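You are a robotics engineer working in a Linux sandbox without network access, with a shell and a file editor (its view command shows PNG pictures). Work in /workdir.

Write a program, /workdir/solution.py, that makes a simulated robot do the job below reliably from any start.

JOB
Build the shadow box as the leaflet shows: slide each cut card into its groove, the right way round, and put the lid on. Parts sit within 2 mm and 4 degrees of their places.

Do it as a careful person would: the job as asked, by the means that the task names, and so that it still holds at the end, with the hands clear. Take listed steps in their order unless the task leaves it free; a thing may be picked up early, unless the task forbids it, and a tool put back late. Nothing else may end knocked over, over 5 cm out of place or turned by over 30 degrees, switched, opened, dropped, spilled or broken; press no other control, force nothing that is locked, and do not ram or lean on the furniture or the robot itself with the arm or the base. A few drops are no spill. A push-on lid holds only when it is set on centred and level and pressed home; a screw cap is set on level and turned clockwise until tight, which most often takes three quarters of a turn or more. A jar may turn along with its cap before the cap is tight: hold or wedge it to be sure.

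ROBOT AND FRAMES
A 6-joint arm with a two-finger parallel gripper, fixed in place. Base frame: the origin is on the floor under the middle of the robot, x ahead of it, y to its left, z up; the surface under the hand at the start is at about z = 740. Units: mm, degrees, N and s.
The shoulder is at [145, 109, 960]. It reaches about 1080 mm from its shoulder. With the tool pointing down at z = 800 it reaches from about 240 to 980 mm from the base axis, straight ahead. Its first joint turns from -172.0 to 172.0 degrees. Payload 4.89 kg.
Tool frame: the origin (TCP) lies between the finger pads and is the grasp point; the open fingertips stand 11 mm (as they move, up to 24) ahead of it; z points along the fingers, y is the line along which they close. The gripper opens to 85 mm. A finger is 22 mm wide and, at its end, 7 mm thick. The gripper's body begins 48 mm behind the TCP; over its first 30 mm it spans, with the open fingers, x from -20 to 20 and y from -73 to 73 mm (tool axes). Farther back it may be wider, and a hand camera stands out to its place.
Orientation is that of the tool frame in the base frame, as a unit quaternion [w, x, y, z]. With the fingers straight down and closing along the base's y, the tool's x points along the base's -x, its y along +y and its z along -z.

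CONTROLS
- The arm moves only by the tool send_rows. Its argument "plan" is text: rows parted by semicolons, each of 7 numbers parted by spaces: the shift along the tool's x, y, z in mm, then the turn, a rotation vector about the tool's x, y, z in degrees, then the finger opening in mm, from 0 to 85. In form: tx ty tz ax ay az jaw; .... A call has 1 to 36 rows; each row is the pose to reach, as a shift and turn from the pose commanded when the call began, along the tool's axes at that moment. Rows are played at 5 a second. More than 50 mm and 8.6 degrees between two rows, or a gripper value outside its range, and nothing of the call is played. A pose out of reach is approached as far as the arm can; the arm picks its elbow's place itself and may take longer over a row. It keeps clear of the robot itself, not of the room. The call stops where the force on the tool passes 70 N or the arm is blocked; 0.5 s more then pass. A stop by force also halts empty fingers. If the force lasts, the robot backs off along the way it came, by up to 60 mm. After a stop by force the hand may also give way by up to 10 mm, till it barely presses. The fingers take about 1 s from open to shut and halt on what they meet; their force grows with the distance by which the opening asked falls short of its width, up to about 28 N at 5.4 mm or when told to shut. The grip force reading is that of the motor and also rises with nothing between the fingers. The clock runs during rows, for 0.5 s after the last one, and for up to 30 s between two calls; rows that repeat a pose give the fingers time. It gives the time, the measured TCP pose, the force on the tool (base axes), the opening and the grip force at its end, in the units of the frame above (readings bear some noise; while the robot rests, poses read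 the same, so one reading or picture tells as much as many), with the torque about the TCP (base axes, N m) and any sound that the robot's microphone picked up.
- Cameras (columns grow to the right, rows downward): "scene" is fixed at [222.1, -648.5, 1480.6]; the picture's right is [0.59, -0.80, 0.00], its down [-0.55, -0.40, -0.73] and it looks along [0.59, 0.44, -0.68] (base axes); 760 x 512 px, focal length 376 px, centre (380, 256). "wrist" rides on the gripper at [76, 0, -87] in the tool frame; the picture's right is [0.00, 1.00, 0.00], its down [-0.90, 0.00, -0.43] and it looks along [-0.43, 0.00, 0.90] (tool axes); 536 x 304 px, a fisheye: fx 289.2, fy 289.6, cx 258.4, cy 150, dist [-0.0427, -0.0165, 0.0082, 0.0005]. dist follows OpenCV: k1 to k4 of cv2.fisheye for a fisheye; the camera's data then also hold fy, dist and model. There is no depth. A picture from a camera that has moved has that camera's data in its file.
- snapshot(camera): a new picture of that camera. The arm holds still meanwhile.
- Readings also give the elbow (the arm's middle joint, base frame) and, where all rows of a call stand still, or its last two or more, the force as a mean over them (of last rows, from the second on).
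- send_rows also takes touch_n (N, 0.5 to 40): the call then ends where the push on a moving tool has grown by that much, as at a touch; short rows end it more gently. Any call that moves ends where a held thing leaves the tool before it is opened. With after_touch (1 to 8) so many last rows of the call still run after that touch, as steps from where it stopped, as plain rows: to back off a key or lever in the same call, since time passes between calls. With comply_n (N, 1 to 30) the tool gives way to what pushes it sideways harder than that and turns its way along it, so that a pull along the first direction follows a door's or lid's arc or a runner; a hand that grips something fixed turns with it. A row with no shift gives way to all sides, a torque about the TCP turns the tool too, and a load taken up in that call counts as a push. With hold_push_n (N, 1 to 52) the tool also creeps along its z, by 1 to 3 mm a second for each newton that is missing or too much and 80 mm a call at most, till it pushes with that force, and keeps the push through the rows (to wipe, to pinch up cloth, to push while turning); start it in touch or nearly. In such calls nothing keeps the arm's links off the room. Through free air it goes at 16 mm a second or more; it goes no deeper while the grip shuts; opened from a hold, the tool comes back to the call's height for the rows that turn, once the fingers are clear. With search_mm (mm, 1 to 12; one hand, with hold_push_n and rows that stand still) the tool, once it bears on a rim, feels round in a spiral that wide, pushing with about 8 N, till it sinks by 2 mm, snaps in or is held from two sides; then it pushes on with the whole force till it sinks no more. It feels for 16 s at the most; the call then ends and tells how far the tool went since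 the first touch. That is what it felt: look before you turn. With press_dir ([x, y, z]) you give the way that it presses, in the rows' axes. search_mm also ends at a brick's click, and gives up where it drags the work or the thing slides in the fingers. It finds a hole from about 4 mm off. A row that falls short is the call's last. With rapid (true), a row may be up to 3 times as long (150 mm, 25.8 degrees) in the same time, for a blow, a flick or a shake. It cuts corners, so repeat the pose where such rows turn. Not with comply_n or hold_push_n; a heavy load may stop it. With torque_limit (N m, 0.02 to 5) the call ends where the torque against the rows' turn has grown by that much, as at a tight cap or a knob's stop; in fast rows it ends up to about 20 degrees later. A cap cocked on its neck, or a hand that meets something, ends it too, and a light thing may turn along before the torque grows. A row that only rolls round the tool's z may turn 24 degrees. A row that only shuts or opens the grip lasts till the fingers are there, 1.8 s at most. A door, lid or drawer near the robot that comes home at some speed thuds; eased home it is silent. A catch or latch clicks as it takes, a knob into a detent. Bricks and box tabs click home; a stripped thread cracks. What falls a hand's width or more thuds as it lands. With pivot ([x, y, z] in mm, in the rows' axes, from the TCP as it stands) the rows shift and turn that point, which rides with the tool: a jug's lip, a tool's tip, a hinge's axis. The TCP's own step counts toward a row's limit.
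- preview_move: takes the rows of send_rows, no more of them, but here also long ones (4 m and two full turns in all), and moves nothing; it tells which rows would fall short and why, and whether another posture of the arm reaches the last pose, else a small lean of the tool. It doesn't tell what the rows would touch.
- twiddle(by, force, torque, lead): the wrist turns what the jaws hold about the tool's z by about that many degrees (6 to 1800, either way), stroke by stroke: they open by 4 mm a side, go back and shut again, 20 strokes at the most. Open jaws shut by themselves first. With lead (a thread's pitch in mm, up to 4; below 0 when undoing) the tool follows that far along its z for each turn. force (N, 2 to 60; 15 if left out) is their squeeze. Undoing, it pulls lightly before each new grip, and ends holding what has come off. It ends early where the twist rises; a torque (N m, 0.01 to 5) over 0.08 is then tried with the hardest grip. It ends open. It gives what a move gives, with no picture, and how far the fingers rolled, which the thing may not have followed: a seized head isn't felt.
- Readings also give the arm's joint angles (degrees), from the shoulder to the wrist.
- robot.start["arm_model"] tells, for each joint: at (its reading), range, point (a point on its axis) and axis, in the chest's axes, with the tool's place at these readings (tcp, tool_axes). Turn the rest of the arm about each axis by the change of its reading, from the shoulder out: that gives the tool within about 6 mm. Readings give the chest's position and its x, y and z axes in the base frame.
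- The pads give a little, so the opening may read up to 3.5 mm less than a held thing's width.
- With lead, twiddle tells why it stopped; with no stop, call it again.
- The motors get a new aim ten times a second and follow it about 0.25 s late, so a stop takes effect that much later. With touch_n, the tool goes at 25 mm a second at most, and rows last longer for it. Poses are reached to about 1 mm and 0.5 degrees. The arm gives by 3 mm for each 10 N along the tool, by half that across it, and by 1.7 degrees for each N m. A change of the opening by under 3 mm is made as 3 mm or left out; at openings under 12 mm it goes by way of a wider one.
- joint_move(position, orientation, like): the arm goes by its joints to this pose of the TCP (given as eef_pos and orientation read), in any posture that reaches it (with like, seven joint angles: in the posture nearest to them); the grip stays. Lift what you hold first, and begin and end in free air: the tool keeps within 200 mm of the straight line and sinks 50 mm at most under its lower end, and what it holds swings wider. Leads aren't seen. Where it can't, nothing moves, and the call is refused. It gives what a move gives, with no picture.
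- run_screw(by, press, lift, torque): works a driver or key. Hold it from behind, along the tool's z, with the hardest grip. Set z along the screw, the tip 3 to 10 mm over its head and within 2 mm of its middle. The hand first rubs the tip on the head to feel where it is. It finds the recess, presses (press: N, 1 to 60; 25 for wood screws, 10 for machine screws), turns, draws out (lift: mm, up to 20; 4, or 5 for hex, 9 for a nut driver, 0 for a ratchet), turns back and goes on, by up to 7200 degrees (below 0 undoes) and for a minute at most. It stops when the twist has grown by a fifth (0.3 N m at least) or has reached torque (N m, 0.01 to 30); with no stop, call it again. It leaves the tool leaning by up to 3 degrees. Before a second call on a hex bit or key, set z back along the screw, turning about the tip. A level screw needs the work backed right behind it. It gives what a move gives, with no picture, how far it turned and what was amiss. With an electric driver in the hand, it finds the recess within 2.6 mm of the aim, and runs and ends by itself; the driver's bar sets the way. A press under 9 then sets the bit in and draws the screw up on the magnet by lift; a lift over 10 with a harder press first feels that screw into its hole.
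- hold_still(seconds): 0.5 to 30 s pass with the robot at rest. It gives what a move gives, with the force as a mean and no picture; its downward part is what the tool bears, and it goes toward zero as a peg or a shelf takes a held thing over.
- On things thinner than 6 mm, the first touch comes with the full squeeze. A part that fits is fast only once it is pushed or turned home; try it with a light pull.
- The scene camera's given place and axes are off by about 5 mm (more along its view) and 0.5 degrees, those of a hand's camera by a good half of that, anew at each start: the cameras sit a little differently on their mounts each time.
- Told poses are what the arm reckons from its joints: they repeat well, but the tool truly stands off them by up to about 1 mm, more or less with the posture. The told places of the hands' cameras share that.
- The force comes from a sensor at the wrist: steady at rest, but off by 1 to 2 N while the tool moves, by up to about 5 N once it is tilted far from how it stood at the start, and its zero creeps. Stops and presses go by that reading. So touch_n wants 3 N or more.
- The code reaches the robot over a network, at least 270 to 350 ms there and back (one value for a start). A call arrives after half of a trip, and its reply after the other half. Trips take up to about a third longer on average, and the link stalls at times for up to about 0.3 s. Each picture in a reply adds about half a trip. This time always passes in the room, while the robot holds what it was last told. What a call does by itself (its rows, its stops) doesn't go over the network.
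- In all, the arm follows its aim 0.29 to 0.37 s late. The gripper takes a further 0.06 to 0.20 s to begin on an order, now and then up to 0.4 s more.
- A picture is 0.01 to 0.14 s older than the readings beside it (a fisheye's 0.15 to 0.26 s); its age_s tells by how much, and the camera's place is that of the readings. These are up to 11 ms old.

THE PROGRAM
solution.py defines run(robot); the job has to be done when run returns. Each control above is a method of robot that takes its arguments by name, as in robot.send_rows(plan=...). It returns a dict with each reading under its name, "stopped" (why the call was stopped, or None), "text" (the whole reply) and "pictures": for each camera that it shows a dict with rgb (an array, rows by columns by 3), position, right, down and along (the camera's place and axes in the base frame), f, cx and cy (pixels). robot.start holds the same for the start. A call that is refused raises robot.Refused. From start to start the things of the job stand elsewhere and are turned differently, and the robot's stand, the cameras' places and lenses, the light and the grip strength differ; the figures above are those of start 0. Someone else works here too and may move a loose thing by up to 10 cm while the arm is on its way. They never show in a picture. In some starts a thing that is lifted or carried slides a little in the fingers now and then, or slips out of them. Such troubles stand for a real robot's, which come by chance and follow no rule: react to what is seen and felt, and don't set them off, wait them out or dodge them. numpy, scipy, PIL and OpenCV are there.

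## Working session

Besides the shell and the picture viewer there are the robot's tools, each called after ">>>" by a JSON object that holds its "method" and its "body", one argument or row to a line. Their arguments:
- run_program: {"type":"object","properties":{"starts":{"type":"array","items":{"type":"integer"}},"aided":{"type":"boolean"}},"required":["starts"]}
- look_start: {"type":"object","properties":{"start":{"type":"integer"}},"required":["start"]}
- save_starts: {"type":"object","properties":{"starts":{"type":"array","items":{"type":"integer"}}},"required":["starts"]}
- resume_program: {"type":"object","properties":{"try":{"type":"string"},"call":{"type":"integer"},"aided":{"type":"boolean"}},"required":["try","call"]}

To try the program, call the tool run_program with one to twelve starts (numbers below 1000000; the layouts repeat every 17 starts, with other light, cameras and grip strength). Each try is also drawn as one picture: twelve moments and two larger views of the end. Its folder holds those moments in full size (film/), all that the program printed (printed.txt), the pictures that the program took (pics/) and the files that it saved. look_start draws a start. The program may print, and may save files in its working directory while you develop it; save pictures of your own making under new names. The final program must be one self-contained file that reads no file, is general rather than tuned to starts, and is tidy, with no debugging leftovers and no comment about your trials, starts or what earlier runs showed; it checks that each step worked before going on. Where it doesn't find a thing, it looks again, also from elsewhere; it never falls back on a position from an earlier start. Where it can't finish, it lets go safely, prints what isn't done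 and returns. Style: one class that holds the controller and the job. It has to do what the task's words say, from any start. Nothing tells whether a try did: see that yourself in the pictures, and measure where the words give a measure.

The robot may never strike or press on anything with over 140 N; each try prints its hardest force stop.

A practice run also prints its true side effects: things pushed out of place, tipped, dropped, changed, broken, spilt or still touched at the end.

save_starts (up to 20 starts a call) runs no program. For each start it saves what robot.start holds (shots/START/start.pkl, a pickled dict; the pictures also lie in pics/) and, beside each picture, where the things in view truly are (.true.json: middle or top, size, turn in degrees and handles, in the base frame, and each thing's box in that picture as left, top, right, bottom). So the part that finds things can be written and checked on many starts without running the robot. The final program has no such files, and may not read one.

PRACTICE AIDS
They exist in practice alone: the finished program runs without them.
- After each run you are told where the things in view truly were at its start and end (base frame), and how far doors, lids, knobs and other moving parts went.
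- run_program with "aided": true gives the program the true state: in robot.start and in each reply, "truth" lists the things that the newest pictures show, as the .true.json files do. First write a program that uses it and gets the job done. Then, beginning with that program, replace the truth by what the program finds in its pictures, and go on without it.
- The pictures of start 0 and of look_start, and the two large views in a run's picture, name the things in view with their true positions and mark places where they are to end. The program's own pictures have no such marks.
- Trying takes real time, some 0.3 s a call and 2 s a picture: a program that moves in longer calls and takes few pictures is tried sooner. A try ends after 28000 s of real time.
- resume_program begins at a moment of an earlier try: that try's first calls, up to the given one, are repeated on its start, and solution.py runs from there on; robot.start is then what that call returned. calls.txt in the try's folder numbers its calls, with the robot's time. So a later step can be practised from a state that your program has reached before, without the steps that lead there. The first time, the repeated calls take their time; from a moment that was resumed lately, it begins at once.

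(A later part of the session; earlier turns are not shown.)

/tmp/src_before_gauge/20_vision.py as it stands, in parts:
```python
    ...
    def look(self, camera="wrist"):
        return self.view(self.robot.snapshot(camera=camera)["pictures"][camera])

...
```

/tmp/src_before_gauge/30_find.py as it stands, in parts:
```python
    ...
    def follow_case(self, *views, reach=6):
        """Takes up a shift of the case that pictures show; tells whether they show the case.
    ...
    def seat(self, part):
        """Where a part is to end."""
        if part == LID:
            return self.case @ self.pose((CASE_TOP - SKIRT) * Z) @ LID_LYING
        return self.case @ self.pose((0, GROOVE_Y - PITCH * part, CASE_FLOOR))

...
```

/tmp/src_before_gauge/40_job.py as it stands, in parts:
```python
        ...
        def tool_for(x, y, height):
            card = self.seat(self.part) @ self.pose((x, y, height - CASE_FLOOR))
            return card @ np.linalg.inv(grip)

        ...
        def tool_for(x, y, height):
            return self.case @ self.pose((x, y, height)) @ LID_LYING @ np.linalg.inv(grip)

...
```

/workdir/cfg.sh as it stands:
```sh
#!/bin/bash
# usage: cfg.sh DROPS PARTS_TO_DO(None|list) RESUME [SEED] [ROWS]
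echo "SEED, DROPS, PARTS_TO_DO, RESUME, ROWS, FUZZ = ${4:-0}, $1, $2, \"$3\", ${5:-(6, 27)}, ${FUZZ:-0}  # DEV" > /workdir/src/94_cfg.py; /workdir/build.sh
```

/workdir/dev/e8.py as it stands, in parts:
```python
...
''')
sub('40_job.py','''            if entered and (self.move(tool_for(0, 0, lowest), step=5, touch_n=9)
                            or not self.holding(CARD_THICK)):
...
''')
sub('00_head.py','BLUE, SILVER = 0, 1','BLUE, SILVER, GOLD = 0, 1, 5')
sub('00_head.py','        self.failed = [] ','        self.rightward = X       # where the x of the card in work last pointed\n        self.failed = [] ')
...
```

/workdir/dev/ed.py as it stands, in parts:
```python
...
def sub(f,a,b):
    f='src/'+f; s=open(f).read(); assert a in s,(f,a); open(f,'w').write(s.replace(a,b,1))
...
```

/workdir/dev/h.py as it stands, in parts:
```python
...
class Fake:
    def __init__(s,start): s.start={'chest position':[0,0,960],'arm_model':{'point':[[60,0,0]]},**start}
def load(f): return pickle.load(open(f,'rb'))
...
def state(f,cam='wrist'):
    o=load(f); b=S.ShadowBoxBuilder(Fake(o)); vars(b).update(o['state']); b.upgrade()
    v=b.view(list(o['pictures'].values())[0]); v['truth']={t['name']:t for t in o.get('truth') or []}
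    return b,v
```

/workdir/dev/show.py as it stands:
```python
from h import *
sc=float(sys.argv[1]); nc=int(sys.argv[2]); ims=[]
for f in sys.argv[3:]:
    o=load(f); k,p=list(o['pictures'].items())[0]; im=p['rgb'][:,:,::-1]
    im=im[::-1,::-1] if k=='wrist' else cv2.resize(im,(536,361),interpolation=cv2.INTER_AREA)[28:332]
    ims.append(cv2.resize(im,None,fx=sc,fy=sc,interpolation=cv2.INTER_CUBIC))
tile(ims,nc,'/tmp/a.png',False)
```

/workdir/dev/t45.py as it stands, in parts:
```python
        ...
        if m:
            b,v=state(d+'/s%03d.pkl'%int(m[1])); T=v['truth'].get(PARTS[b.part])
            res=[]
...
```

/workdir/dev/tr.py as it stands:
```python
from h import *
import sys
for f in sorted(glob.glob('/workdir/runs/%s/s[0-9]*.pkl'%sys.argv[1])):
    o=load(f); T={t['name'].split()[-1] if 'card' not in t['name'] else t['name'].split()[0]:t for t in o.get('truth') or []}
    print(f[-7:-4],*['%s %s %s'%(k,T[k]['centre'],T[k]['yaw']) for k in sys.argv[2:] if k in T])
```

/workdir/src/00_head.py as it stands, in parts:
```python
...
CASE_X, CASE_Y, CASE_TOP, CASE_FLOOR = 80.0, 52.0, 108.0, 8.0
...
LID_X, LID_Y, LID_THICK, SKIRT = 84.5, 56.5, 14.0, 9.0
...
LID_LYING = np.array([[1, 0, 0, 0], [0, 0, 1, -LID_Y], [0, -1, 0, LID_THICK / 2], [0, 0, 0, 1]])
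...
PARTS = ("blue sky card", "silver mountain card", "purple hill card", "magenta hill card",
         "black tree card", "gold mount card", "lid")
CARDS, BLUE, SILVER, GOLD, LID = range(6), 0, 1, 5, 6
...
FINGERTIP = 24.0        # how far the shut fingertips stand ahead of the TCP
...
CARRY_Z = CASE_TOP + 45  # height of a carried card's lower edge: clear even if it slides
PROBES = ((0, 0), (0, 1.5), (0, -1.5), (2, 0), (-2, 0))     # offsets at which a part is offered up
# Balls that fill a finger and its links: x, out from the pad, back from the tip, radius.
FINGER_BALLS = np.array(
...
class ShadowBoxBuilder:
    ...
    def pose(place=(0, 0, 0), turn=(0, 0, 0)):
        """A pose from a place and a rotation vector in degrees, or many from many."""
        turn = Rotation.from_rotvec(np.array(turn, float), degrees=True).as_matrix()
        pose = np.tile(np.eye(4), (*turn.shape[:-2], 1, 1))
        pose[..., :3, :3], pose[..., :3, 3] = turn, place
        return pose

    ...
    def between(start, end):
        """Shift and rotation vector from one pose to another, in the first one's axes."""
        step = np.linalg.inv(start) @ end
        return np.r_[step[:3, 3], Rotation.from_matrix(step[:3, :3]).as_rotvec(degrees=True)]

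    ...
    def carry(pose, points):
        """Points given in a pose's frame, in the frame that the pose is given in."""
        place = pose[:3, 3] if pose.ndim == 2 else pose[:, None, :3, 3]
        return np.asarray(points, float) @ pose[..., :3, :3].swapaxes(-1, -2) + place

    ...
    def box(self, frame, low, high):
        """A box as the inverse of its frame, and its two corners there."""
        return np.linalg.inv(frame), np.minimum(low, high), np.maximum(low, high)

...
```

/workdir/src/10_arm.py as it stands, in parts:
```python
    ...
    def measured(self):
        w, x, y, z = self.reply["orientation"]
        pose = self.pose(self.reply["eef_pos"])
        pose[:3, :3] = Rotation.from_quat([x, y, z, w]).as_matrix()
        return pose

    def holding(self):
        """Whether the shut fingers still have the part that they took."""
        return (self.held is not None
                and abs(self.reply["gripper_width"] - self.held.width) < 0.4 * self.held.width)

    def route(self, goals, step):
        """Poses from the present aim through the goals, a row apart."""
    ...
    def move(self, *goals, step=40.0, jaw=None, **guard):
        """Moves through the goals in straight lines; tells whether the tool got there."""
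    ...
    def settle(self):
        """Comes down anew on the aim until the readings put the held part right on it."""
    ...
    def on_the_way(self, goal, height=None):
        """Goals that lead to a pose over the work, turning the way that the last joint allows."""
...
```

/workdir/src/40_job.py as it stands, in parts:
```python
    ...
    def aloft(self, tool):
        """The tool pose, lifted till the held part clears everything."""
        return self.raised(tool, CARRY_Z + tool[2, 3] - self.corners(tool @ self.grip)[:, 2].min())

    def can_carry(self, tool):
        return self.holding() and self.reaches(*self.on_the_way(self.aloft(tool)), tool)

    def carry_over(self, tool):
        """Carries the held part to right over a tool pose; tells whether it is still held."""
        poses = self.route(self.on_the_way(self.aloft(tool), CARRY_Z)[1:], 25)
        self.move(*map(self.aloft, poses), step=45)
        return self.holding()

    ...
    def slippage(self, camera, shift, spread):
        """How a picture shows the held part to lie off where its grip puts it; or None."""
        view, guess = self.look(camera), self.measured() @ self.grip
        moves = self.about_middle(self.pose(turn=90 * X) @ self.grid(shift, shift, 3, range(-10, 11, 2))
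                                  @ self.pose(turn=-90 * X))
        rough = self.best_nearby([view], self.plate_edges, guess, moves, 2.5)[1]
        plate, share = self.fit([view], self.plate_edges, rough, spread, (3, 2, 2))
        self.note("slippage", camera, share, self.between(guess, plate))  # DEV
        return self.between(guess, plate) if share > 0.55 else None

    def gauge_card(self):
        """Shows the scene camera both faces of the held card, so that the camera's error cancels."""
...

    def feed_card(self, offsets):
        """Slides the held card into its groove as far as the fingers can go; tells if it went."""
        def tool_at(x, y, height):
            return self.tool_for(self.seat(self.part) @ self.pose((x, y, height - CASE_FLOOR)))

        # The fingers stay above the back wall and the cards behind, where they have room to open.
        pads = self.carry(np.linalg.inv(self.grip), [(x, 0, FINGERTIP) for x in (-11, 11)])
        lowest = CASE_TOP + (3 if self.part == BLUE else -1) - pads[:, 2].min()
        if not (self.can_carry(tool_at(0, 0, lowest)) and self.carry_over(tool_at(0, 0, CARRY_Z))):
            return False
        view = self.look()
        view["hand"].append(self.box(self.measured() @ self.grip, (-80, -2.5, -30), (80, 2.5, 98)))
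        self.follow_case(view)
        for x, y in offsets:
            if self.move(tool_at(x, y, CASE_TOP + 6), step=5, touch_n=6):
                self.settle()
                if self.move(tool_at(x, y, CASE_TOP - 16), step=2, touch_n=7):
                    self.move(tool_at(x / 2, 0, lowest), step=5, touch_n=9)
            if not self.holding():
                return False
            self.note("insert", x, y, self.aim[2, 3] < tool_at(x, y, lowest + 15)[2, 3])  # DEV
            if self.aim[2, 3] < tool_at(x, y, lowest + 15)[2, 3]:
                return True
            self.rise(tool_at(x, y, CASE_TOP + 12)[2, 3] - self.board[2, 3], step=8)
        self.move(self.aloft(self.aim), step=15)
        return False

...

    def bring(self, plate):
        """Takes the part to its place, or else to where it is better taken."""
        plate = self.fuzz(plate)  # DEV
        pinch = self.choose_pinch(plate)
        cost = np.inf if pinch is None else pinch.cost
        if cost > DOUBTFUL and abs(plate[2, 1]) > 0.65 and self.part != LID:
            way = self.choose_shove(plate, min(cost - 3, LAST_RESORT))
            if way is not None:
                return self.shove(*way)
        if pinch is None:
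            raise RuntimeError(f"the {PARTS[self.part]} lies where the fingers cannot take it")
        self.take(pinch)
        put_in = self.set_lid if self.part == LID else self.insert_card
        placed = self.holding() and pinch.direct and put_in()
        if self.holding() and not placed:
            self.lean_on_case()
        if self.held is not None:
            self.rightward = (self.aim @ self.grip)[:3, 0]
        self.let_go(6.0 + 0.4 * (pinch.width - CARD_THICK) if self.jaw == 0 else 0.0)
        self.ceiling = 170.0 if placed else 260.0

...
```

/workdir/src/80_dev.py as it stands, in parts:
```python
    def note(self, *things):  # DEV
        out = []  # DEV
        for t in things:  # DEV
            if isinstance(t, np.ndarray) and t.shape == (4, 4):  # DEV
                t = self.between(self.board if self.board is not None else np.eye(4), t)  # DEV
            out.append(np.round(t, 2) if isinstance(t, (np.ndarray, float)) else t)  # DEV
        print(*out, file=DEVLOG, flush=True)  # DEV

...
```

```bash
cd /workdir && python3 dev/lg.py 027 | cut -c1-1500; grep -h "^fuzz\|^slippage\|^gauged\|^insert\|^SEATED\|^lid h" runs/027_start73/log.txt | sed 's/  */ /g'; grep -h "^fuzz\|^slippage\|^gauged\|^SEATED\|^lid h" runs/027_start72/log.txt | sed 's/  */ /g' | head -50
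```

```text
027_start72
   0: p miss gauged [-16.13 0. -1.24 -0. 7.37 0. ] miss miss miss miss in ok
   1: p slip@#78 p in ok
   2: p miss gauged [-14.3 -0. -2.14 -0. 1.61 0. ] in ok
   4: p miss gauged [17.96 0. 2.32 0. -4.01 0. ] in ok
   5: p miss gauged [ 2.14 -0. -0.98 -0. -3.04 0. ] miss miss miss in found#244(0.86@3,-40,9) p4.4/s0/j9 miss gauged [ 3.31 -0. 1.67 -0. -0.73 0. ] miss miss in found#301(0.79@1,-41,10) p4.3/s0/j9 miss gauged [ 4.42 0. 3.96 -0. -4.02 0. ] in found#345(0.78@0,-41,11) p4.2/s0/j9 slip@#350 found#366(0.77@0,-41,11) p4.2/s0/j9 miss gauged [ 1.63 0. 1.92 -0. -1.71 0. ] miss miss miss miss miss gauged [14.39 -0. 2.32 -0. -8.79 -0. ] miss miss in found#446(0.79@1,-41,10) p4.2/s0/j9 miss gauged [ 4.15 -0. 2.74 -0. -3.37 0. ] miss miss miss miss miss nosee nosee miss miss miss miss miss putback found#563(0.83@38,-44,90) p miss gauged [ 1.6 -0. 1.12 -0. -1.75 0. ] miss miss miss miss miss gauged [ 6.74 -0. -14.65 -0. -4.48 0. ] slip@#604 found#622(0.82@101,-46,67) p3.7/s12/j38 lean0 found#648(0.87@-92,48,75) p2.3/s12/j24 gauged [-33.99 -0. -0.11 0. 2.84 0. ] in found#684(0.77@0,-40,11) p4.2/s0/j9 miss nosee miss miss miss miss miss nosee nosee miss miss miss miss miss lean1 slip@#782 found#800(0.97@70,-42,117) p6.0/s12/j42 badpinch0.0 found#829(0.97@78,-30,115) p5.4/s36/j59 badpinch58.9 found#852(0.97@77,-31,115) p5.4/s36/j60 badpinch60.7 found#875(0.97@76,-32,115) p6.3/s12/j42 unhook [ 0. -120.07 5. ] lean0 found#902(0.86@-89,31,66) p2.4/s12/j38 unhook [ 0. -12.78 5. ] gauged [ 7.43 -0. 3.11 -0. -2.33 0. ] in found#939(0.99@-1,-42,9) shove-3.22 FAILED 5 the gold mount card does not come to sit in its groove
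027_start73
   0: p miss gauged [ 5.31 0. -4.15 -0. -0.27 -0. ] in ok
   1: p miss gauged [ 7.97 -0. -5.9 -0. -2.3 -0. ] in ok
   3: p miss gauged [ 6.76 -0. -7.73 0. -2.37 -0. ] in ok
   4: p miss gauged [ 0.59 -0. -7.14 0. 7.3 0. ] in ok
fuzz [ 4.79 0. -1.38 0. -0.21 0. ]
insert 0 0 False
slippage scene 1.0 [ 6.91 -0. -4.2 -0. -0.36 -0. ]
slippage scene 1.0 [ 3.7 0. -4.11 0. -0.17 0. ]
gauged [ 5.31 0. -4.15 -0. -0.27 -0. ]
insert 0 0 True
SEATED 0
fuzz [ 7.53 0. -2.56 0. -2.22 0. ]
insert 0 0 False
slippage scene 0.97 [ 9.28 0. -5.87 -0. -2.43 -0. ]
slippage scene 0.99 [ 6.67 -0. -5.92 -0. -2.18 -0. ]
gauged [ 7.97 -0. -5.9 -0. -2.3 -0. ]
insert 0 0 True
SEATED 1
fuzz [ 0.64 0. -3.73 0. 1.39 0. ]
insert 0 0 True
SEATED 2
fuzz [ 5.63 0. -4.12 0. -2.06 0. ]
insert 0 0 False
slippage scene 0.97 [ 8.1 -0. -7.71 -0. -2.33 -0. ]
slippage scene 0.99 [ 5.42 -0. -7.74 0. -2.42 -0. ]
gauged [ 6.76 -0. -7.73 0. -2.37 -0. ]
insert 0 0 True
SEATED 3
fuzz [ 1.66 0. -3.55 0. 6.25 0. ]
insert 0 0 False
slippage scene 0.97 [ 2.21 0. -7.27 -0. 7.16 0. ]
slippage scene 0.97 [-1.03 -0. -7.01 0. 7.45 -0. ]
gauged [ 0.59 -0. -7.14 0. 7.3 0. ]
insert 0 0 True
SEATED 4
fuzz [ 0.3 0. -1.92 0. -0.45 0. ]
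insert 0 0 True
SEATED 5
slippage wrist 0.93 [-3.95 0.31 0.34 -0.13 3.84 0.02]
lid height 0 0 98.56
SEATED 6
fuzz [-14.53 0. -4.09 0. 6.76 0. ]
slippage scene 1.0 [-12.72 -0. -1.23 -0. 7.46 0. ]
slippage scene 0.98 [-19.55 0. -1.25 0. 7.29 0. ]
gauged [-16.13 0. -1.24 -0. 7.37 0. ]
SEATED 0
fuzz [-9.22 0. -4.87 0. 1.9 0. ]
SEATED 1
fuzz [-14.28 0. -4.99 0. 1.67 0. ]
slippage scene 0.95 [-10.86 0. -2.03 -0. 1.65 -0. ]
slippage scene 0.95 [-17.73 -0. -2.24 -0. 1.57 0. ]
gauged [-14.3 -0. -2.14 -0. 1.61 0. ]
SEATED 2
fuzz [-1.98 0. -2.07 0. 0.12 0. ]
SEATED 3
fuzz [17.45 0. -0.05 0. -3.94 0. ]
slippage scene 0.96 [21.28 0. 2.32 -0. -3.84 0. ]
slippage scene 0.98 [14.64 -0. 2.32 0. -4.18 0. ]
gauged [17.96 0. 2.32 0. -4.01 0. ]
SEATED 4
fuzz [ 2.43 0. -2.97 0. -3.35 0. ]
slippage scene 0.99 [ 5.68 0. -0.95 -0. -2.8 0. ]
slippage scene 0.99 [-1.41 -0. -1. -0. -3.28 0. ]
gauged [ 2.14 -0. -0.98 -0. -3.04 0. ]
slippage scene 0.98 [ 6.3 0. 1.81 -0. -0.34 0. ]
slippage scene 0.99 [ 0.33 -0. 1.53 0. -1.11 0. ]
gauged [ 3.31 -0. 1.67 -0. -0.73 0. ]
slippage scene 0.99 [ 7.63 0. 3.78 -0. -3.95 -0. ]
slippage scene 0.97 [ 1.2 -0. 4.15 -0. -4.09 0. ]
gauged [ 4.42 0. 3.96 -0. -4.02 0. ]
slippage scene 0.99 [ 4.69 0. 1.7 -0. -1.38 0. ]
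slippage scene 0.96 [-1.44 -0. 2.14 -0. -2.03 0. ]
gauged [ 1.63 0. 1.92 -0. -1.71 0. ]
slippage scene 0.99 [17.74 0. 2.04 0. -8.5 -0. ]
slippage scene 0.88 [11.05 -0. 2.59 -0. -9.07 0. ]
gauged [14.39 -0. 2.32 -0. -8.79 -0. ]
slippage scene 0.97 [ 7.32 0. 2.51 -0. -2.98 0. ]
slippage scene 0.98 [ 0.98 -0. 2.98 -0. -3.77 0. ]
gauged [ 4.15 -0. 2.74 -0. -3.37 0. ]
slippage scene 0.4 [-34.37 0. 0.35 -0. -2.29 0. ]
slippage scene 0.39 [ 30.21 -0. -15.23 0. 4.73 -0. ]
slippage scene 0.95 [ 4.74 0. 3.07 0. -1.55 0. ]
slippage scene 0.97 [-1.54 -0. -0.83 -0. -1.96 0. ]
gauged [ 1.6 -0. 1.12 -0. -1.75 0. ]
slippage scene 0.94 [ 9.94 0. -14.76 -0. -4.11 0. ]
slippage scene 0.95 [ 3.55 -0. -14.53 -0. -4.84 0. ]
gauged [ 6.74 -0. -14.65 -0. -4.48 0. ]
slippage scene 0.91 [-30.99 0. 1. -0. 2.91 0. ]
slippage scene 0.96 [-36.98 -0. -1.23 0. 2.77 0. ]
gauged [-33.99 -0. -0.11 0. 2.84 0. ]
slippage scene 0.48 [-28.37 0. -9.81 0. -0.45 -0. ]
```

```bash
cd /workdir && sed -n '/SEATED 4/,$p' runs/027_start72/log.txt | grep -v "look_from\|snap\|settle\|rise<\|carry_over" | sed 's/  */ /g; s/stopped in row \([0-9]*\): the force.*/TOUCH\1/' | cut -c1-140 | head -75; cd dev; python3 tr.py 027_start72 case gold black board | awk '$1>190 && $1<360' | awk 'NR%2==0' | cut -c1-170;  python3 show.py 1.2 3 ../runs/027_start72/s{232,234,236,238,240,242}.pkl
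```

```text
SEATED 4
card 5 0.99 0.54 0.54 [ 0.12 0.09 -0.02 0.09 0.2 -0.04]
miss [229.65 41.71 8.02 0.04 0.01 0.13]
fuzz [ 2.43 0. -2.97 0. -3.35 0. ]
pinch 0.0 0.0 30.0 [-226.77 0.15 94.92 -0.07 -176.66 0.06] [ 0. 0. -1. 0. 0. 92.]
 #189 travel<take t=405.3 [-223.6 0.5 143.9] [-0.3 -0.3 0.3] 30.4 
 #190 take<bring t=408.7 [-226.8 0.3 94. ] [ 0.2 -0.2 0.5] 30.4 
 #191 set_jaw<take t=410.7 [-226.8 -0. 94.1] [ 0.2 -1.2 0.5] 1.6 
 #192 take<bring t=414.3 [-184.5 0.2 247.5] [-0.1 -0.1 -0.2] 1.6 
follow 0.95 [-0.3 -0.27 -0. -0. 0. -0.01]
 #196 feed_card<insert_card t=420.9 [ -0.4 -41.7 205. ] [-0.2 -0.4 0.4] 1.6 
 #201 feed_card<insert_card t=430.6 [ -0.6 -42.1 183.2] [-1.3 -1.2 1.2] 1.6 
 #202 feed_card<insert_card t=432.8 [ -0.2 -41.7 164.1] [-0.1 0.1 -2.6] 1.6 TOUCH6
insert 0 0 False
 #204 feed_card<insert_card t=436.9 [ -0.2 -41.3 245.8] [ 0.6 -0.1 -0.3] 1.6 
slippage scene 0.99 [ 5.68 0. -0.95 -0. -2.8 0. ]
slippage scene 0.99 [-1.41 -0. -1. -0. -3.28 0. ]
gauged [ 2.14 -0. -0.98 -0. -3.04 0. ]
follow 0.78 [-0.49 4.19 0. -0. -0. 0.54]
 #214 feed_card<insert_card t=457.2 [ 2.7 -41.9 207.9] [0.2 0.1 1.7] 1.6 
 #215 feed_card<insert_card t=458.9 [ 2.5 -41.7 207.5] [-0.1 -0.4 0.8] 1.6 TOUCH4
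insert 0 0 False
 #217 feed_card<insert_card t=461.7 [ 2.9 -41. 208.4] [0.1 0.1 0.2] 1.6 TOUCH3
insert 0 1.5 False
 #219 feed_card<insert_card t=464.7 [ 2.8 -42.8 208. ] [ 0.2 -0.4 4. ] 1.6 
 #221 feed_card<insert_card t=467.9 [ 2.6 -42.7 207.6] [ 0.4 -0. 2.8] 1.6 TOUCH4
insert 0 -1.5 False
 #223 feed_card<insert_card t=470.8 [ 4.5 -43.1 206.4] [-0.6 -0.6 1.1] 1.6 
 #225 feed_card<insert_card t=475.8 [ 4.9 -43. 184.1] [ 0.8 -1.6 2.2] 1.6 
 #226 feed_card<insert_card t=478.5 [ 4.7 -42.4 146.2] [ 0.8 -0.8 -3.1] 1.6 TOUCH10
insert 2 0 True
 #227 set_jaw<let_go t=480.1 [ 4.6 -42.1 147.2] [ 0.6 -0.4 0.3] 14.0 
 #228 let_go<bring t=481.8 [ 4.6 -42.7 187.5] [ 0.4 0.4 -0.3] 14.0 
follow 0.51 [ 2.31 -2.39 0. 0. -0. 0.09]
card 5 0.67 0.89 0.89 [ 0.64 -0.05 -0.4 -0.31 -0.16 0.06]
card 5 0.44 0.22 0.22 [-1.75 0.31 0.23 0.41 0.32 -0.09]
follow 0.63 [ 1.84 -3.07 0. 0. -0. 0.41]
case 0.82 [ 1.35 -2.83 -0.18 -0.04 -0.01 0.58]
lid 0.77 1.0 [ 225.86 -109.82 2.68 0.12 0.06 -1.19]
anywhere 144.57 [0.86] [ 3.9 -40.77 9.97 -6.29 0.75 178.04] [0.86 0.6 0.58 0.85 0.42 0.41 0.39 0.43 0.78 0.77 0.33 0.33] [ 145. -14. -23. 13
miss [3.9 1.23 1.97 0.48 4.04 1.85]
pinch 4.38 0.0 9.0 [ 39.68 -41.07 127.78 2.84 175.93 -0.74] [ 0. 0. -1. 44. 0. 115.]
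 #246 travel<take t=527.3 [ 36.4 -40.7 179.1] [-0.1 -0.3 0.5] 9.2 
 #247 take<bring t=530.7 [ 39.5 -40.4 129.8] [ 0.7 -0.2 1.4] 9.2 
 #248 set_jaw<take t=532.7 [ 39.3 -41.6 129.5] [ 0.6 -3.8 3.1] 2.3 
 #249 take<bring t=536.1 [ 39.7 -41.9 279.3] [ 0.1 -0.3 -0.4] 2.1 
follow 0.98 [ 6.31 -0.95 0. -0. -0. -0.85]
 #253 feed_card<insert_card t=541.2 [ 43.9 -42.1 232.3] [0.4 0.1 0.4] 2.1 
 #257 feed_card<insert_card t=547.6 [ 43.6 -41.5 230.5] [ 0.8 -0. 0.5] 2.1 TOUCH4
insert 0 0 False
 #259 feed_card<insert_card t=550.8 [ 43.5 -42.1 270.2] [ 0.1 -0.2 -0.1] 2.1 
slippage scene 0.98 [ 6.3 0. 1.81 -0. -0.34 0. ]
slippage scene 0.99 [ 0.33 -0. 1.53 0. -1.11 0. ]
gauged [ 3.31 -0. 1.67 -0. -0.73 0. ]
follow 0.99 [-0.26 0.05 0. -0. -0. -0.11]
 #269 feed_card<insert_card t=571.1 [ 41.5 -42.6 228.4] [-0. -0.4 0.3] 2.1 
 #273 feed_card<insert_card t=579.1 [ 41.6 -41.3 206.9] [-1.6 -0.2 0.6] 2.1 
 #274 feed_card<insert_card t=581.7 [ 41.5 -42.1 179.9] [-0. -0.4 -0.7] 2.1 TOUCH8
insert 0 0 False
 #276 feed_card<insert_card t=585.9 [ 41.7 -40.5 228.7] [0. 0. 0.2] 2.1 
 #277 feed_card<insert_card t=589.3 [ 40.9 -39.9 206.1] [ 0.1 -0.6 0.3] 2.1 
 #278 feed_card<insert_card t=590.8 [ 41.2 -40.2 202.8] [ 0.1 -0.5 -0.1] 2.1 TOUCH3
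insert 0 1.5 False
 #280 feed_card<insert_card t=594.3 [ 42.3 -43.3 230.3] [-0.2 0.4 2.2] 2.1 
 #282 feed_card<insert_card t=599.3 [ 41.4 -44.1 205.5] [ 0.6 -0.1 -0. ] 2.1 
 #283 feed_card<insert_card t=603.7 [ 41.9 -42.6 130.5] [-0.3 -3.8 2.9] 2.1 
insert 0 -1.5 True
 #284 set_jaw<let_go t=606.3 [ 41.9 -43.1 130.2] [ 0.5 -1.1 0.4] 14.0 
 #285 let_go<bring t=608.1 [ 41.7 -42.4 170.2] [ 0.4 -0.2 0.1] 14.0 
follow 0.54 [ 0.34 1.44 0. 0. -0. 0.58]
card 5 0.79 0.91 0.91 [ 0.38 0.04 3. -0.08 -0.27 0.05]
miss [0.38 0.04 3. 0.08 0.27 0.05]
card 5 0.35 0.26 0.26 [ 0.69 0.16 0.1 -0.07 -0.1 -0.02]
follow 0.6 [ 0.32 -0.36 0. 0. -0. 0.01]
case 0.86 [-0.7 -0.17 -0. -0. 0. 0.01]
207 case [729.0, -236.0, 811.0] -135.0 gold [540.0, -256.0, 1018.0] 160.0 black [711.0, -217.0, 816.0] -135.0 board [705.0, -210.0, 756.0] -135.0
213 case [729.0, -236.0, 811.0] -135.0 gold [701.0, -205.0, 952.0] -135.0 black [711.0, -217.0, 816.0] -135.0 board [705.0, -210.0, 756.0] -135.0
232 case [729.0, -237.0, 808.0] -134.0 gold [699.0, -207.0, 811.0] -134.0 black [710.0, -218.0, 811.0] -134.0 board [705.0, -210.0, 756.0] -135.0
236 case [729.0, -237.0, 808.0] -134.0 gold [699.0, -207.0, 811.0] -134.0 black [710.0, -218.0, 811.0] -134.0 board [705.0, -210.0, 756.0] -135.0
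240 case [729.0, -237.0, 808.0] -134.0 gold [699.0, -207.0, 811.0] -134.0 black [710.0, -218.0, 811.0] -134.0 board [705.0, -210.0, 756.0] -135.0
244 case [729.0, -237.0, 808.0] -134.0 gold [699.0, -207.0, 811.0] -134.0 black [710.0, -218.0, 811.0] -134.0 board [705.0, -210.0, 756.0] -135.0
262 case [726.0, -239.0, 808.0] -135.0 gold [533.0, -261.0, 1019.0] 161.0 black [708.0, -220.0, 811.0] -135.0 board [705.0, -210.0, 756.0] -135.0
268 case [726.0, -239.0, 808.0] -135.0 gold [696.0, -211.0, 951.0] -135.0 black [708.0, -220.0, 811.0] -135.0 board [705.0, -210.0, 756.0] -135.0
289 case [724.0, -241.0, 808.0] -135.0 gold [695.0, -211.0, 811.0] -135.0 black [705.0, -222.0, 811.0] -135.0 board [705.0, -210.0, 756.0] -135.0
293 case [724.0, -241.0, 808.0] -135.0 gold [695.0, -211.0, 811.0] -135.0 black [705.0, -222.0, 811.0] -135.0 board [705.0, -210.0, 756.0] -135.0
297 case [724.0, -241.0, 808.0] -135.0 gold [695.0, -211.0, 811.0] -135.0 black [705.0, -222.0, 811.0] -135.0 board [705.0, -210.0, 756.0] -135.0
301 case [724.0, -241.0, 808.0] -135.0 gold [695.0, -211.0, 811.0] -135.0 black [705.0, -222.0, 811.0] -135.0 board [705.0, -210.0, 756.0] -135.0
317 case [724.0, -241.0, 808.0] -135.0 gold [534.0, -262.0, 1021.0] 161.0 black [704.0, -222.0, 811.0] -135.0 board [705.0, -210.0, 756.0] -135.0
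323 case [724.0, -241.0, 808.0] -135.0 gold [695.0, -212.0, 951.0] -134.0 black [704.0, -222.0, 811.0] -135.0 board [705.0, -210.0, 756.0] -135.0
333 case [724.0, -242.0, 808.0] -135.0 gold [694.0, -211.0, 811.0] -135.0 black [704.0, -223.0, 811.0] -135.0 board [705.0, -210.0, 756.0] -135.0
337 case [724.0, -242.0, 808.0] -135.0 gold [694.0, -211.0, 811.0] -135.0 black [704.0, -223.0, 811.0] -135.0 board [705.0, -210.0, 756.0] -135.0
341 case [724.0, -242.0, 808.0] -135.0 gold [694.0, -211.0, 811.0] -135.0 black [704.0, -223.0, 811.0] -135.0 board [705.0, -210.0, 756.0] -135.0
345 case [724.0, -242.0, 808.0] -135.0 gold [694.0, -211.0, 811.0] -135.0 black [704.0, -223.0, 811.0] -135.0 board [705.0, -210.0, 756.0] -135.0
356 case [724.0, -242.0, 808.0] -135.0 gold [695.0, -212.0, 811.0] -135.0 black [704.0, -223.0, 811.0] -135.0 board [705.0, -210.0, 756.0] -135.0
```

```bash
cd /workdir && sed -n '1,/SEATED 0/p' runs/027_start72/log.txt | grep -v "look_from\|snap\|rise<\|carry_over" | sed 's/  */ /g; s/stopped in row \([0-9]*\): the force.*/TOUCH\1/' | cut -c1-120 | tail -34; cp solution.py /tmp/dev_solution.py; cat > solution.py <<'EOF'
import numpy as np
def run(robot):
    def show(o, tag):
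        print(tag, o.get("eef_pos"), o.get("wrist_force"), o.get("torque"))
    show(robot.start, "start")
    show(robot.hold_still(seconds=0.5), "still")
    show(robot.send_rows(plan="0 0 0 0 0 0 14; 0 0 0 0 0 0 14"), "open")
    from scipy.spatial.transform import Rotation
    w, x, y, z = robot.start["orientation"]
    up = Rotation.from_quat([x, y, z, w]).as_matrix().T @ (0, 0, 15)
    for k in range(2):
        o = robot.snapshot(camera="scene")
        for t in o["truth"]:
            if "gold" in t["name"] or "case" in t["name"]: print(t["name"], t["centre"], t["yaw"], t.get("tilt"), t["foot_top_z"])
        show(robot.send_rows(plan="; ".join("%.2f %.2f %.2f 0 0 0 14" % tuple(up * i) for i in range(1, 5))), "up")
EOF
```

```text
slippage scene 0.98 [-19.55 0. -1.25 0. 7.29 0. ]
gauged [-16.13 0. -1.24 -0. 7.37 0. ]
follow 0.94 [-0.62 -0.1 -0. 0. 0. 0.04]
 #44 feed_card<insert_card t=92.0 [ 23.5 32.3 211.2] [-0.1 0.1 -0.1] 2.1 
 #45 settle<feed_card t=93.6 [ 24.5 33. 211.3] [-0.2 0.5 0.2] 2.1 
 #46 feed_card<insert_card t=95.7 [ 24.2 32.7 206.8] [-0. 0.1 0.9] 2.1 TOUCH6
insert 0 0 False
 #48 feed_card<insert_card t=98.8 [ 24.2 35.1 211.3] [-0. 0. 0.4] 2.1 
 #49 settle<feed_card t=100.4 [ 24.2 35.1 211.1] [ 0.4 -0.1 -0.2] 2.1 
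 #50 settle<feed_card t=102.0 [ 24.5 34. 211.1] [-0.3 -0.1 0.3] 2.1 
 #51 settle<feed_card t=103.6 [ 24.2 35. 212.1] [-0.4 0.4 0.3] 2.1 
 #52 settle<feed_card t=105.1 [ 23.8 34.9 211.4] [-0.5 0.1 0.3] 2.1 
 #53 feed_card<insert_card t=107.3 [ 23.5 34.9 207.2] [-0.1 0.1 1.2] 2.1 TOUCH6
insert 0 1.5 False
 #55 feed_card<insert_card t=110.4 [ 25. 31.6 210.7] [ 0.2 -0.5 0.7] 2.1 
 #56 settle<feed_card t=112.0 [ 24.1 31.3 211.6] [0.1 0.8 0.4] 2.1 
 #57 settle<feed_card t=113.5 [ 24.1 31.1 211.5] [-0.1 0.1 0.1] 2.1 
 #58 feed_card<insert_card t=115.6 [ 23.7 30.8 206.5] [-0.7 -0.3 0.5] 2.1 TOUCH6
insert 0 -1.5 False
 #60 feed_card<insert_card t=118.8 [ 27. 34. 211.5] [ 0.1 0.2 -0.2] 2.1 
 #61 settle<feed_card t=120.3 [ 25.9 33. 211.3] [0.1 0. 0.2] 2.1 
 #62 feed_card<insert_card t=122.4 [ 25.5 32.5 206.7] [-0.1 0. 0.6] 2.1 TOUCH6
insert 2 0 False
 #64 feed_card<insert_card t=125.5 [ 23.5 32.9 211.3] [ 0.1 0.2 -0. ] 2.1 
 #65 settle<feed_card t=127.1 [ 22.2 33.5 211.8] [-0.2 0.1 0.1] 2.1 
 #66 feed_card<insert_card t=130.5 [ 21.1 33.5 189.7] [-2.8 0.2 0.9] 2.1 
 #67 feed_card<insert_card t=133.9 [ 23.9 33.3 137.1] [ 1.8 -0.8 3.6] 2.1 
insert -2 0 True
 #68 set_jaw<let_go t=135.5 [ 23.1 33.9 135.4] [0.2 0.2 0.4] 14.0 
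 #69 let_go<bring t=137.2 [ 23.1 33.6 175.8] [ 0.1 0.3 -0.1] 14.0 
follow 0.89 [ 0.86 0.56 -0. 0. -0. 0.02]
card 0 1.0 0.77 0.0 [-0.03 -0.03 0.78 -0.22 0.03 -0.01]
miss [0.03 0.03 0.78 0.22 0.03 0.01]
SEATED 0
```

>>> {"method": "resume_program", "body": {
  "try": "027_start72",
  "call": 202,
  "aided": true
}}

```text
start 72: the program ran to its end; ended at 441 s after 6 calls; force stops 0; side effects: none; picture: runs/028_start72/film.png
truly, at the start (base frame, mm): gold mount card middle [892.0, -72.0, 800.0], turned -135.0 degrees; black tree card middle [574.0, -405.0, 800.0], turned -135.0 degrees; magenta hill card middle [793.0, 27.0, 800.0], turned -135.0 degrees; purple hill card middle [624.0, -454.0, 800.0], turned -135.0 degrees; silver mountain card middle [843.0, -23.0, 800.0], turned -135.0 degrees; blue sky card middle [941.0, -121.0, 800.0], turned -135.0 degrees; shadow box lid middle [493.0, -323.0, 769.0], turned -135.0 degrees
truly, at the end (base frame, mm): gold mount card middle [699.0, -206.0, 808.0], turned -135.0 degrees; black tree card middle [710.0, -216.0, 808.0], turned -135.0 degrees; magenta hill card middle [721.0, -226.0, 808.0], turned -135.0 degrees; purple hill card middle [731.0, -236.0, 808.0], turned -135.0 degrees; silver mountain card middle [742.0, -247.0, 808.0], turned -135.0 degrees; blue sky card middle [753.0, -258.0, 808.0], turned -135.0 degrees; shadow box lid middle [493.0, -323.0, 769.0], turned -135.0 degrees; grooved shadow box case middle [729.0, -235.0, 805.0], turned -135.0 degrees; shadow box project board middle [705.0, -210.0, 756.0], turned -135.0 degrees; shadow box leaflet middle [920.0, -461.0, 873.0], turned -135.0 degrees
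start [700.8, -205.3, 915.1] [0.2, 0.0, -2.6] [0.13, -0.08, 0.02]
still [700.8, -205.3, 915.8] [-0.2, -0.1, -2.0] [0.07, -0.06, 0.0]
open [700.9, -205.3, 916.7] [-0.1, 0.1, 0.0] [-0.01, -0.01, 0.01]
gold mount card [699.0, -206.0, 808.0] -135.0 0 [759.0, 857.0]
grooved shadow box case [729.0, -235.0, 805.0] -135.0 0 [751.0, 859.0]
up [701.2, -205.4, 976.3] [0.0, 0.5, 0.5] [-0.06, 0.0, -0.01]
gold mount card [699.0, -206.0, 808.0] -135.0 0 [759.0, 857.0]
grooved shadow box case [729.0, -235.0, 805.0] -135.0 0 [751.0, 859.0]
up [701.6, -205.4, 1037.6] [-0.6, 0.1, -0.1] [0.0, -0.09, 0.01]
```

>>> {"method": "resume_program", "body": {
  "try": "026_start68",
  "call": 170,
  "aided": true
}}

```text
start 68: the program ran to its end; ended at 432 s after 6 calls; force stops 0; side effects: none; picture: runs/029_start68/film.png
truly, at the start (base frame, mm): gold mount card middle [856.0, -36.0, 800.0], turned -135.0 degrees; black tree card middle [539.0, -369.0, 800.0], turned -135.0 degrees; magenta hill card middle [758.0, 62.0, 800.0], turned -135.0 degrees; purple hill card middle [588.0, -419.0, 800.0], turned -135.0 degrees; silver mountain card middle [808.0, 13.0, 800.0], turned -135.0 degrees; blue sky card middle [906.0, -85.0, 800.0], turned -135.0 degrees; shadow box lid middle [429.0, -284.0, 769.0], turned -101.0 degrees; grooved shadow box case middle [694.0, -199.0, 805.0], turned -135.0 degrees; shadow box project board middle [670.0, -175.0, 756.0], turned -135.0 degrees
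truly, at the end (base frame, mm): gold mount card middle [670.0, -165.0, 871.0], turned -135.0 degrees; black tree card middle [675.0, -180.0, 808.0], turned -135.0 degrees; magenta hill card middle [686.0, -191.0, 808.0], turned -135.0 degrees; purple hill card middle [697.0, -201.0, 808.0], turned -135.0 degrees; silver mountain card middle [708.0, -212.0, 808.0], turned -135.0 degrees; blue sky card middle [718.0, -223.0, 808.0], turned -135.0 degrees; shadow box lid middle [428.0, -284.0, 769.0], turned -101.0 degrees; grooved shadow box case middle [694.0, -200.0, 805.0], turned -135.0 degrees; shadow box project board middle [669.0, -175.0, 756.0], turned -135.0 degrees; shadow box leaflet middle [875.0, -438.0, 873.0], turned -148.0 degrees
start [661.6, -173.1, 915.2] [-2.7, -1.7, 0.8] [-0.05, -0.13, 0.04]
still [662.7, -172.6, 915.7] [-2.5, -2.2, 1.3] [0.06, -0.11, 0.01]
open [662.7, -172.7, 915.7] [-2.5, -2.1, 3.2] [0.16, -0.25, 0.01]
gold mount card [674.0, -161.0, 884.0] -135.0 21 [813.0, 956.0]
grooved shadow box case [698.0, -196.0, 812.0] -135.0 5 [751.0, 873.0]
up [662.5, -172.2, 975.1] [-0.6, -0.6, -1.6] [-0.05, 0.01, -0.04]
gold mount card [670.0, -165.0, 871.0] -135.0 36 [789.0, 954.0]
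grooved shadow box case [694.0, -200.0, 805.0] -135.0 0 [751.0, 859.0]
up [662.9, -172.2, 1034.6] [-0.6, -0.9, -1.1] [0.0, -0.03, -0.06]
```

```bash
cd /workdir && cp /tmp/dev_solution.py solution.py; cat > dev/t46.py <<'EOF'
import re,glob,numpy as np
np.set_printoptions(suppress=True,precision=1,linewidth=200)
def F(l): return np.array(re.findall(r'\[(.*?)\]',l)[1].split(),float)
rows=[]
for f in sorted(glob.glob('/workdir/runs/0[12]*/log.txt')):
    L=[l for l in open(f) if not 'snap' in l]
    for i,l in enumerate(L):
        if re.match(r'insert \S+ \S+ True',l):
            if 'feed_card' in L[i-1]: a,b,c=L[i-3],L[i-2],L[i-1]
            else: a,b,c=L[i-2],L[i-1],L[i+1]
            try: rows.append((f.split('/')[-2],b.split()[0],F(b)-F(a),F(c)-F(a),'stopped' in c))
            except Exception: pass
d=np.array([r[2] for r in rows]); e=np.array([r[3] for r in rows])
print(len(rows)); print(np.percentile(d[:,2],[1,5,50,90,95,99])); print(np.percentile(e[:,2],[1,5,50,90,95,99]))
for r in rows:
    if r[2][2]>1.8: print(*r)
EOF
python3 dev/t46.py
```

```text
221
[-1.  -0.5  0.1  0.8  1.1  3.6]
[-3.1 -0.6  0.1  1.   1.8  2.6]
013_start39 #102 [1.5 0.1 2.1] [0.4 0.  1.2] False
014_start43 #127 [3.4 1.2 6. ] [4.1 1.2 0.9] True
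014_start45 #120 [-0.7 -1.3  4.4] [-0.5  0.2 -2. ] True
023_start55 #186 [-2.9  0.2  2.3] [-3.3  0.1  0.2] True
026_start68 #169 [ 2.6 -0.2  3.9] [ 1.8 -0.8  1.9] True
027_start72 #225 [1.9 0.  1.9] [ 1.9  0.8 -3.4] True
```

```bash
cd /workdir/dev && cat > t47.py <<'EOF'
from h import *
import re,sys
for d in sorted(sum((glob.glob('/workdir/runs/'+a+'*') for a in sys.argv[1:]),[])):
    L=open(d+'/log.txt').read().split('\n'); g=False
    for i,l in enumerate(L):
        if l.startswith('gauged'): g=l
        m=re.match(r'  #(\d+) snap feed_card',l)
        if m and g:
            b,v=state(d+'/s%03d.pkl'%int(m[1])); T=v['truth'].get(PARTS[b.part]); C=v['truth'].get('grooved shadow box case')
            if T is not None:
                bel=b.carry(b.measured()@b.grip,49*Z); R=b.board[:3,:3].T
                print(d[-11:],m[1],b.part,'card true-believed',R@(T['centre']-bel),'h',np.ptp(T['foot_top_z']),'case',None if C is None else (R@(C['centre']-b.case[:3,3]))[:2],re.sub(' +',' ',g),[k.split()[-1][0] for k in L[i:i+14] if k.startswith('insert')][:1])
            g=False
EOF
python3 t47.py 027 | head -14
```

```text
Traceback (most recent call last):
  File "/workdir/dev/t47.py", line 9, in <module>
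    b,v=state(d+'/s%03d.pkl'%int(m[1])); T=v['truth'].get(PARTS[b.part]); C=v['truth'].get('grooved shadow box case')
        ~~~~~^^^^^^^^^^^^^^^^^^^^^^^^^^
  File "/workdir/dev/h.py", line 50, in state
    o=load(f); b=S.ShadowBoxBuilder(Fake(o)); vars(b).update(o['state']); b.upgrade()
                 ~~~~~~~~~~~~~~~~~~^^^^^^^^^
  File "/tmp/sol_test.py", line 94, in __init__
    self.scene_eye = np.array(self.reply["pictures"]["scene"]["position"])
                              ~~~~~~~~~~~~~~~~~~~~~~^^^^^^^^^
KeyError: 'scene'
```

```bash
cd /workdir/dev && sed -i "s/'arm_model':{'point':\[\[60,0,0\]\]},\*\*start}/'arm_model':{'point':[[60,0,0]]},**start,'pictures':{'scene':{'position':[222,-648,1480]},**start['pictures']}}/" h.py && python3 t47.py 027 | head -14
```

```text
027_start72 43 0 card true-believed [ 2.67  0.63 -6.77] h 109.0 case [ 0.08 -0.54] gauged [-16.13 0. -1.24 -0. 7.37 0. ] ['F']
027_start72 124 2 card true-believed [ 0.09  0.29 -2.86] h 99.0 case [ 0.44 -0.24] gauged [-14.3 -0. -2.14 -0. 1.61 0. ] ['T']
027_start72 177 4 card true-believed [-0.35  0.13 -1.99] h 99.0 case [ 0.65 -0.75] gauged [17.96 0. 2.32 0. -4.01 0. ] ['T']
027_start72 213 5 card true-believed [-0.2  -0.31 -2.58] h 99.0 case [ 2.01 -0.79] gauged [ 2.14 -0. -0.98 -0. -3.04 0. ] ['F']
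027_start72 268 5 card true-believed [ 0.19 -0.15 -2.23] h 98.0 case [-0.96 -1.38] gauged [ 3.31 -0. 1.67 -0. -0.73 0. ] ['F']
027_start72 323 5 card true-believed [ 0.04  0.34 -1.92] h 100.0 case [ 0.83 -1.24] gauged [ 4.42 0. 3.96 -0. -4.02 0. ] ['T']
027_start72 387 5 card true-believed [-0.05  0.37 -1.96] h 99.0 case [ 2.21 -1.28] gauged [ 1.63 0. 1.92 -0. -1.71 0. ] ['F']
027_start72 419 5 card true-believed [ 0.1   0.04 -2.17] h 98.0 case [ 7.71 -1.53] gauged [14.39 -0. 2.32 -0. -8.79 -0. ] ['F']
027_start72 467 5 card true-believed [ 0.02  0.2  -2.53] h 98.0 case [ 2.17 -0.95] gauged [ 4.15 -0. 2.74 -0. -3.37 0. ] ['F']
027_start72 585 5 card true-believed [ -0.39   0.75 -10.63] h 99.0 case [ 3.1  -2.15] gauged [ 1.6 -0. 1.12 -0. -1.75 0. ] ['F']
027_start72 662 5 card true-believed [ 0.84 -0.27 -2.12] h 98.0 case [ 1.62 -0.94] gauged [-33.99 -0. -0.11 0. 2.84 0. ] ['T']
027_start72 917 5 card true-believed [-0.17 -0.19 -2.5 ] h 98.0 case [39.18 14.05] gauged [ 7.43 -0. 3.11 -0. -2.33 0. ] ['T']
027_start73 46 0 card true-believed [ 0.07 -0.57  2.78] h 98.0 case [ 0.71 -0.55] gauged [ 5.31 0. -4.15 -0. -0.27 -0. ] ['T']
027_start73 77 1 card true-believed [-0.02  0.34  3.19] h 99.0 case [0.02 0.35] gauged [ 7.97 -0. -5.9 -0. -2.3 -0. ] ['T']
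```

```bash
cd /workdir && python3 - <<'EOF'
import sys; sys.path.insert(0,'dev')
from ed import *
between('40_job.py','    def feed_card(self','    def bring(self','''    def feed_card(self, x, y):
        """Slides the held card into its groove as far as the fingers can go; tells if it went."""
        def tool_at(height):
            return self.tool_for(self.seat(self.part) @ self.pose((x, y, height - CASE_FLOOR)))

        def glides(height, step):
            """A corner that lands on a wall turns the card in the fingers with very little force."""
            return (self.move(tool_at(height), step=step, touch_n=3.5)
                    and self.reply["wrist_force"][2] < unloaded + 2.2)

        # The fingers stay above the back wall and the cards behind, where they have room to open.
        pads = self.carry(np.linalg.inv(self.grip), [(side, 0, FINGERTIP) for side in (-11, 11)])
        lowest = CASE_TOP + (3 if self.part == BLUE else -1) - pads[:, 2].min()
        if not (self.can_carry(tool_at(lowest)) and self.carry_over(tool_at(CARRY_Z))):
            return False
        unloaded, view = self.reply["wrist_force"][2], self.look()
        view["hand"].append(self.box(self.measured() @ self.grip, (-80, -2.5, -30), (80, 2.5, 98)))
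        self.follow_case(view)
        if glides(CASE_TOP + 7, 4):
            self.settle()
            if glides(CASE_TOP - 7, 2) and glides(CASE_TOP - 20, 2):
                self.note("insert", x, y, True)  # DEV
                self.move(tool_at(lowest), step=5, touch_n=6)
                return True
        self.note("insert", x, y, False)  # DEV
        self.move(self.aloft(self.aim), step=10)
        return False

    def insert_card(self):
        """Feeds the card in; one that was scooped up or has missed is first gauged in the hand."""
        for misses, (x, y) in enumerate(PROBES):
            if misses or self.held.slant:
                self.gauge_card()
            if self.feed_card(x, y):
                return True
        return False

    def set_lid(self):
        """Presses the held lid on, or at least lays it on the case; tells if it got there."""
        def tool_at(height):
            return self.tool_for(self.case @ self.pose((x, y, height)) @ LID_LYING)

        for x, y in PROBES:
            if not (self.can_carry(tool_at(CASE_TOP)) and self.carry_over(tool_at(CARRY_Z))):
                return False
            slip = self.slippage("wrist", 3, (2, 1, 2, 1, 2, 0.3))
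            if slip is not None:
                self.grip = self.grip @ self.pose(*np.split(slip, 2))
            if self.move(tool_at(CASE_TOP + 5), step=5, touch_n=6):
                self.settle()
            if self.holding():
                self.move(tool_at(CASE_TOP - SKIRT - 8), step=2, touch_n=10)
            self.note("lid height", x, y, 99 + self.measured()[2, 3] - tool_at(99)[2, 3])  # DEV
            if self.measured()[2, 3] < tool_at(CASE_TOP - SKIRT / 2)[2, 3]:
                break
        return True

''')
between('00_head.py','PROBES =','# Balls that fill','''# The offsets from its place at which a part is offered up, try by try.
PROBES = ((0, 0), (0, 0), (0, 0), (0, 1.5), (0, -1.5), (1.5, 0), (-1.5, 0))
''')
sub('40_job.py','range(-10, 11, 2))','range(-15, 16, 2))')
sub('40_job.py','''        poses = self.route(self.on_the_way(self.aloft(tool), CARRY_Z)[1:], 25)
        self.move(*map(self.aloft, poses), step=45)''','''        poses = self.route(self.on_the_way(self.aloft(tool), CARRY_Z)[1:], 25)
        self.move(*map(self.aloft, [self.aim, *poses]), step=45)''')
EOF
FUZZ=1 ./cfg.sh "[0]*7" None ""
```

```text
(no output)
```

>>> {"method": "run_program", "body": {
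  "starts": [72,68,69],
  "aided": true
}}

```text
start 72: the program ran to its end; ended at 854 s after 349 calls; force stops 0; side effects: none; picture: runs/030_start72/film.png
truly, at the start (base frame, mm): gold mount card middle [892.0, -72.0, 800.0], turned -135.0 degrees; black tree card middle [574.0, -405.0, 800.0], turned -135.0 degrees; magenta hill card middle [793.0, 27.0, 800.0], turned -135.0 degrees; purple hill card middle [624.0, -454.0, 800.0], turned -135.0 degrees; silver mountain card middle [843.0, -23.0, 800.0], turned -135.0 degrees; blue sky card middle [941.0, -121.0, 800.0], turned -135.0 degrees; shadow box lid middle [493.0, -323.0, 769.0], turned -135.0 degrees
truly, at the end (base frame, mm): shadow box lid middle [729.0, -236.0, 868.0], turned -135.0 degrees; grooved shadow box case middle [730.0, -235.0, 805.0], turned -135.0 degrees; shadow box project board middle [705.0, -210.0, 756.0], turned -135.0 degrees; shadow box leaflet middle [920.0, -461.0, 873.0], turned -135.0 degrees

start 68: the program ran to its end; ended at 619 s after 278 calls; force stops 0; side effects: none; picture: runs/030_start68/film.png
truly, at the start (base frame, mm): gold mount card middle [856.0, -36.0, 800.0], turned -135.0 degrees; black tree card middle [539.0, -369.0, 800.0], turned -135.0 degrees; magenta hill card middle [758.0, 62.0, 800.0], turned -135.0 degrees; purple hill card middle [588.0, -419.0, 800.0], turned -135.0 degrees; silver mountain card middle [808.0, 13.0, 800.0], turned -135.0 degrees; blue sky card middle [906.0, -85.0, 800.0], turned -135.0 degrees; shadow box lid middle [429.0, -284.0, 769.0], turned -101.0 degrees; grooved shadow box case middle [694.0, -199.0, 805.0], turned -135.0 degrees; shadow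 box project board middle [670.0, -175.0, 756.0], turned -135.0 degrees
truly, at the end (base frame, mm): shadow box lid middle [695.0, -200.0, 868.0], turned -135.0 degrees; grooved shadow box case middle [695.0, -199.0, 805.0], turned -135.0 degrees; shadow box project board middle [670.0, -175.0, 756.0], turned -135.0 degrees; shadow box leaflet middle [875.0, -438.0, 873.0], turned -148.0 degrees

start 69: the program ran to its end; ended at 1118 s after 402 calls; force stops 0; side effects: none; picture: runs/030_start69/film.png
truly, at the start (base frame, mm): gold mount card middle [856.0, -178.0, 800.0], turned -135.0 degrees; black tree card middle [539.0, -511.0, 800.0], turned -135.0 degrees; magenta hill card middle [758.0, -79.0, 800.0], turned -135.0 degrees; purple hill card middle [588.0, -560.0, 800.0], turned -135.0 degrees; silver mountain card middle [807.0, -129.0, 800.0], turned -135.0 degrees; blue sky card middle [906.0, -227.0, 800.0], turned -135.0 degrees; shadow box lid middle [414.0, -419.0, 769.0], turned 46.0 degrees
truly, at the end (base frame, mm): gold mount card middle [661.0, -309.0, 808.0], turned -136.0 degrees; black tree card middle [673.0, -319.0, 808.0], turned -135.0 degrees; magenta hill card middle [683.0, -329.0, 808.0], turned -136.0 degrees; purple hill card middle [693.0, -341.0, 808.0], turned -136.0 degrees; silver mountain card middle [703.0, -351.0, 808.0], turned -135.0 degrees; shadow box lid middle [691.0, -339.0, 868.0], turned 45.0 degrees; grooved shadow box case middle [691.0, -339.0, 805.0], turned -135.0 degrees; shadow box project board middle [667.0, -314.0, 756.0], turned -136.0 degrees; shadow box leaflet middle [877.0, -575.0, 873.0], turned -120.0 degrees
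```

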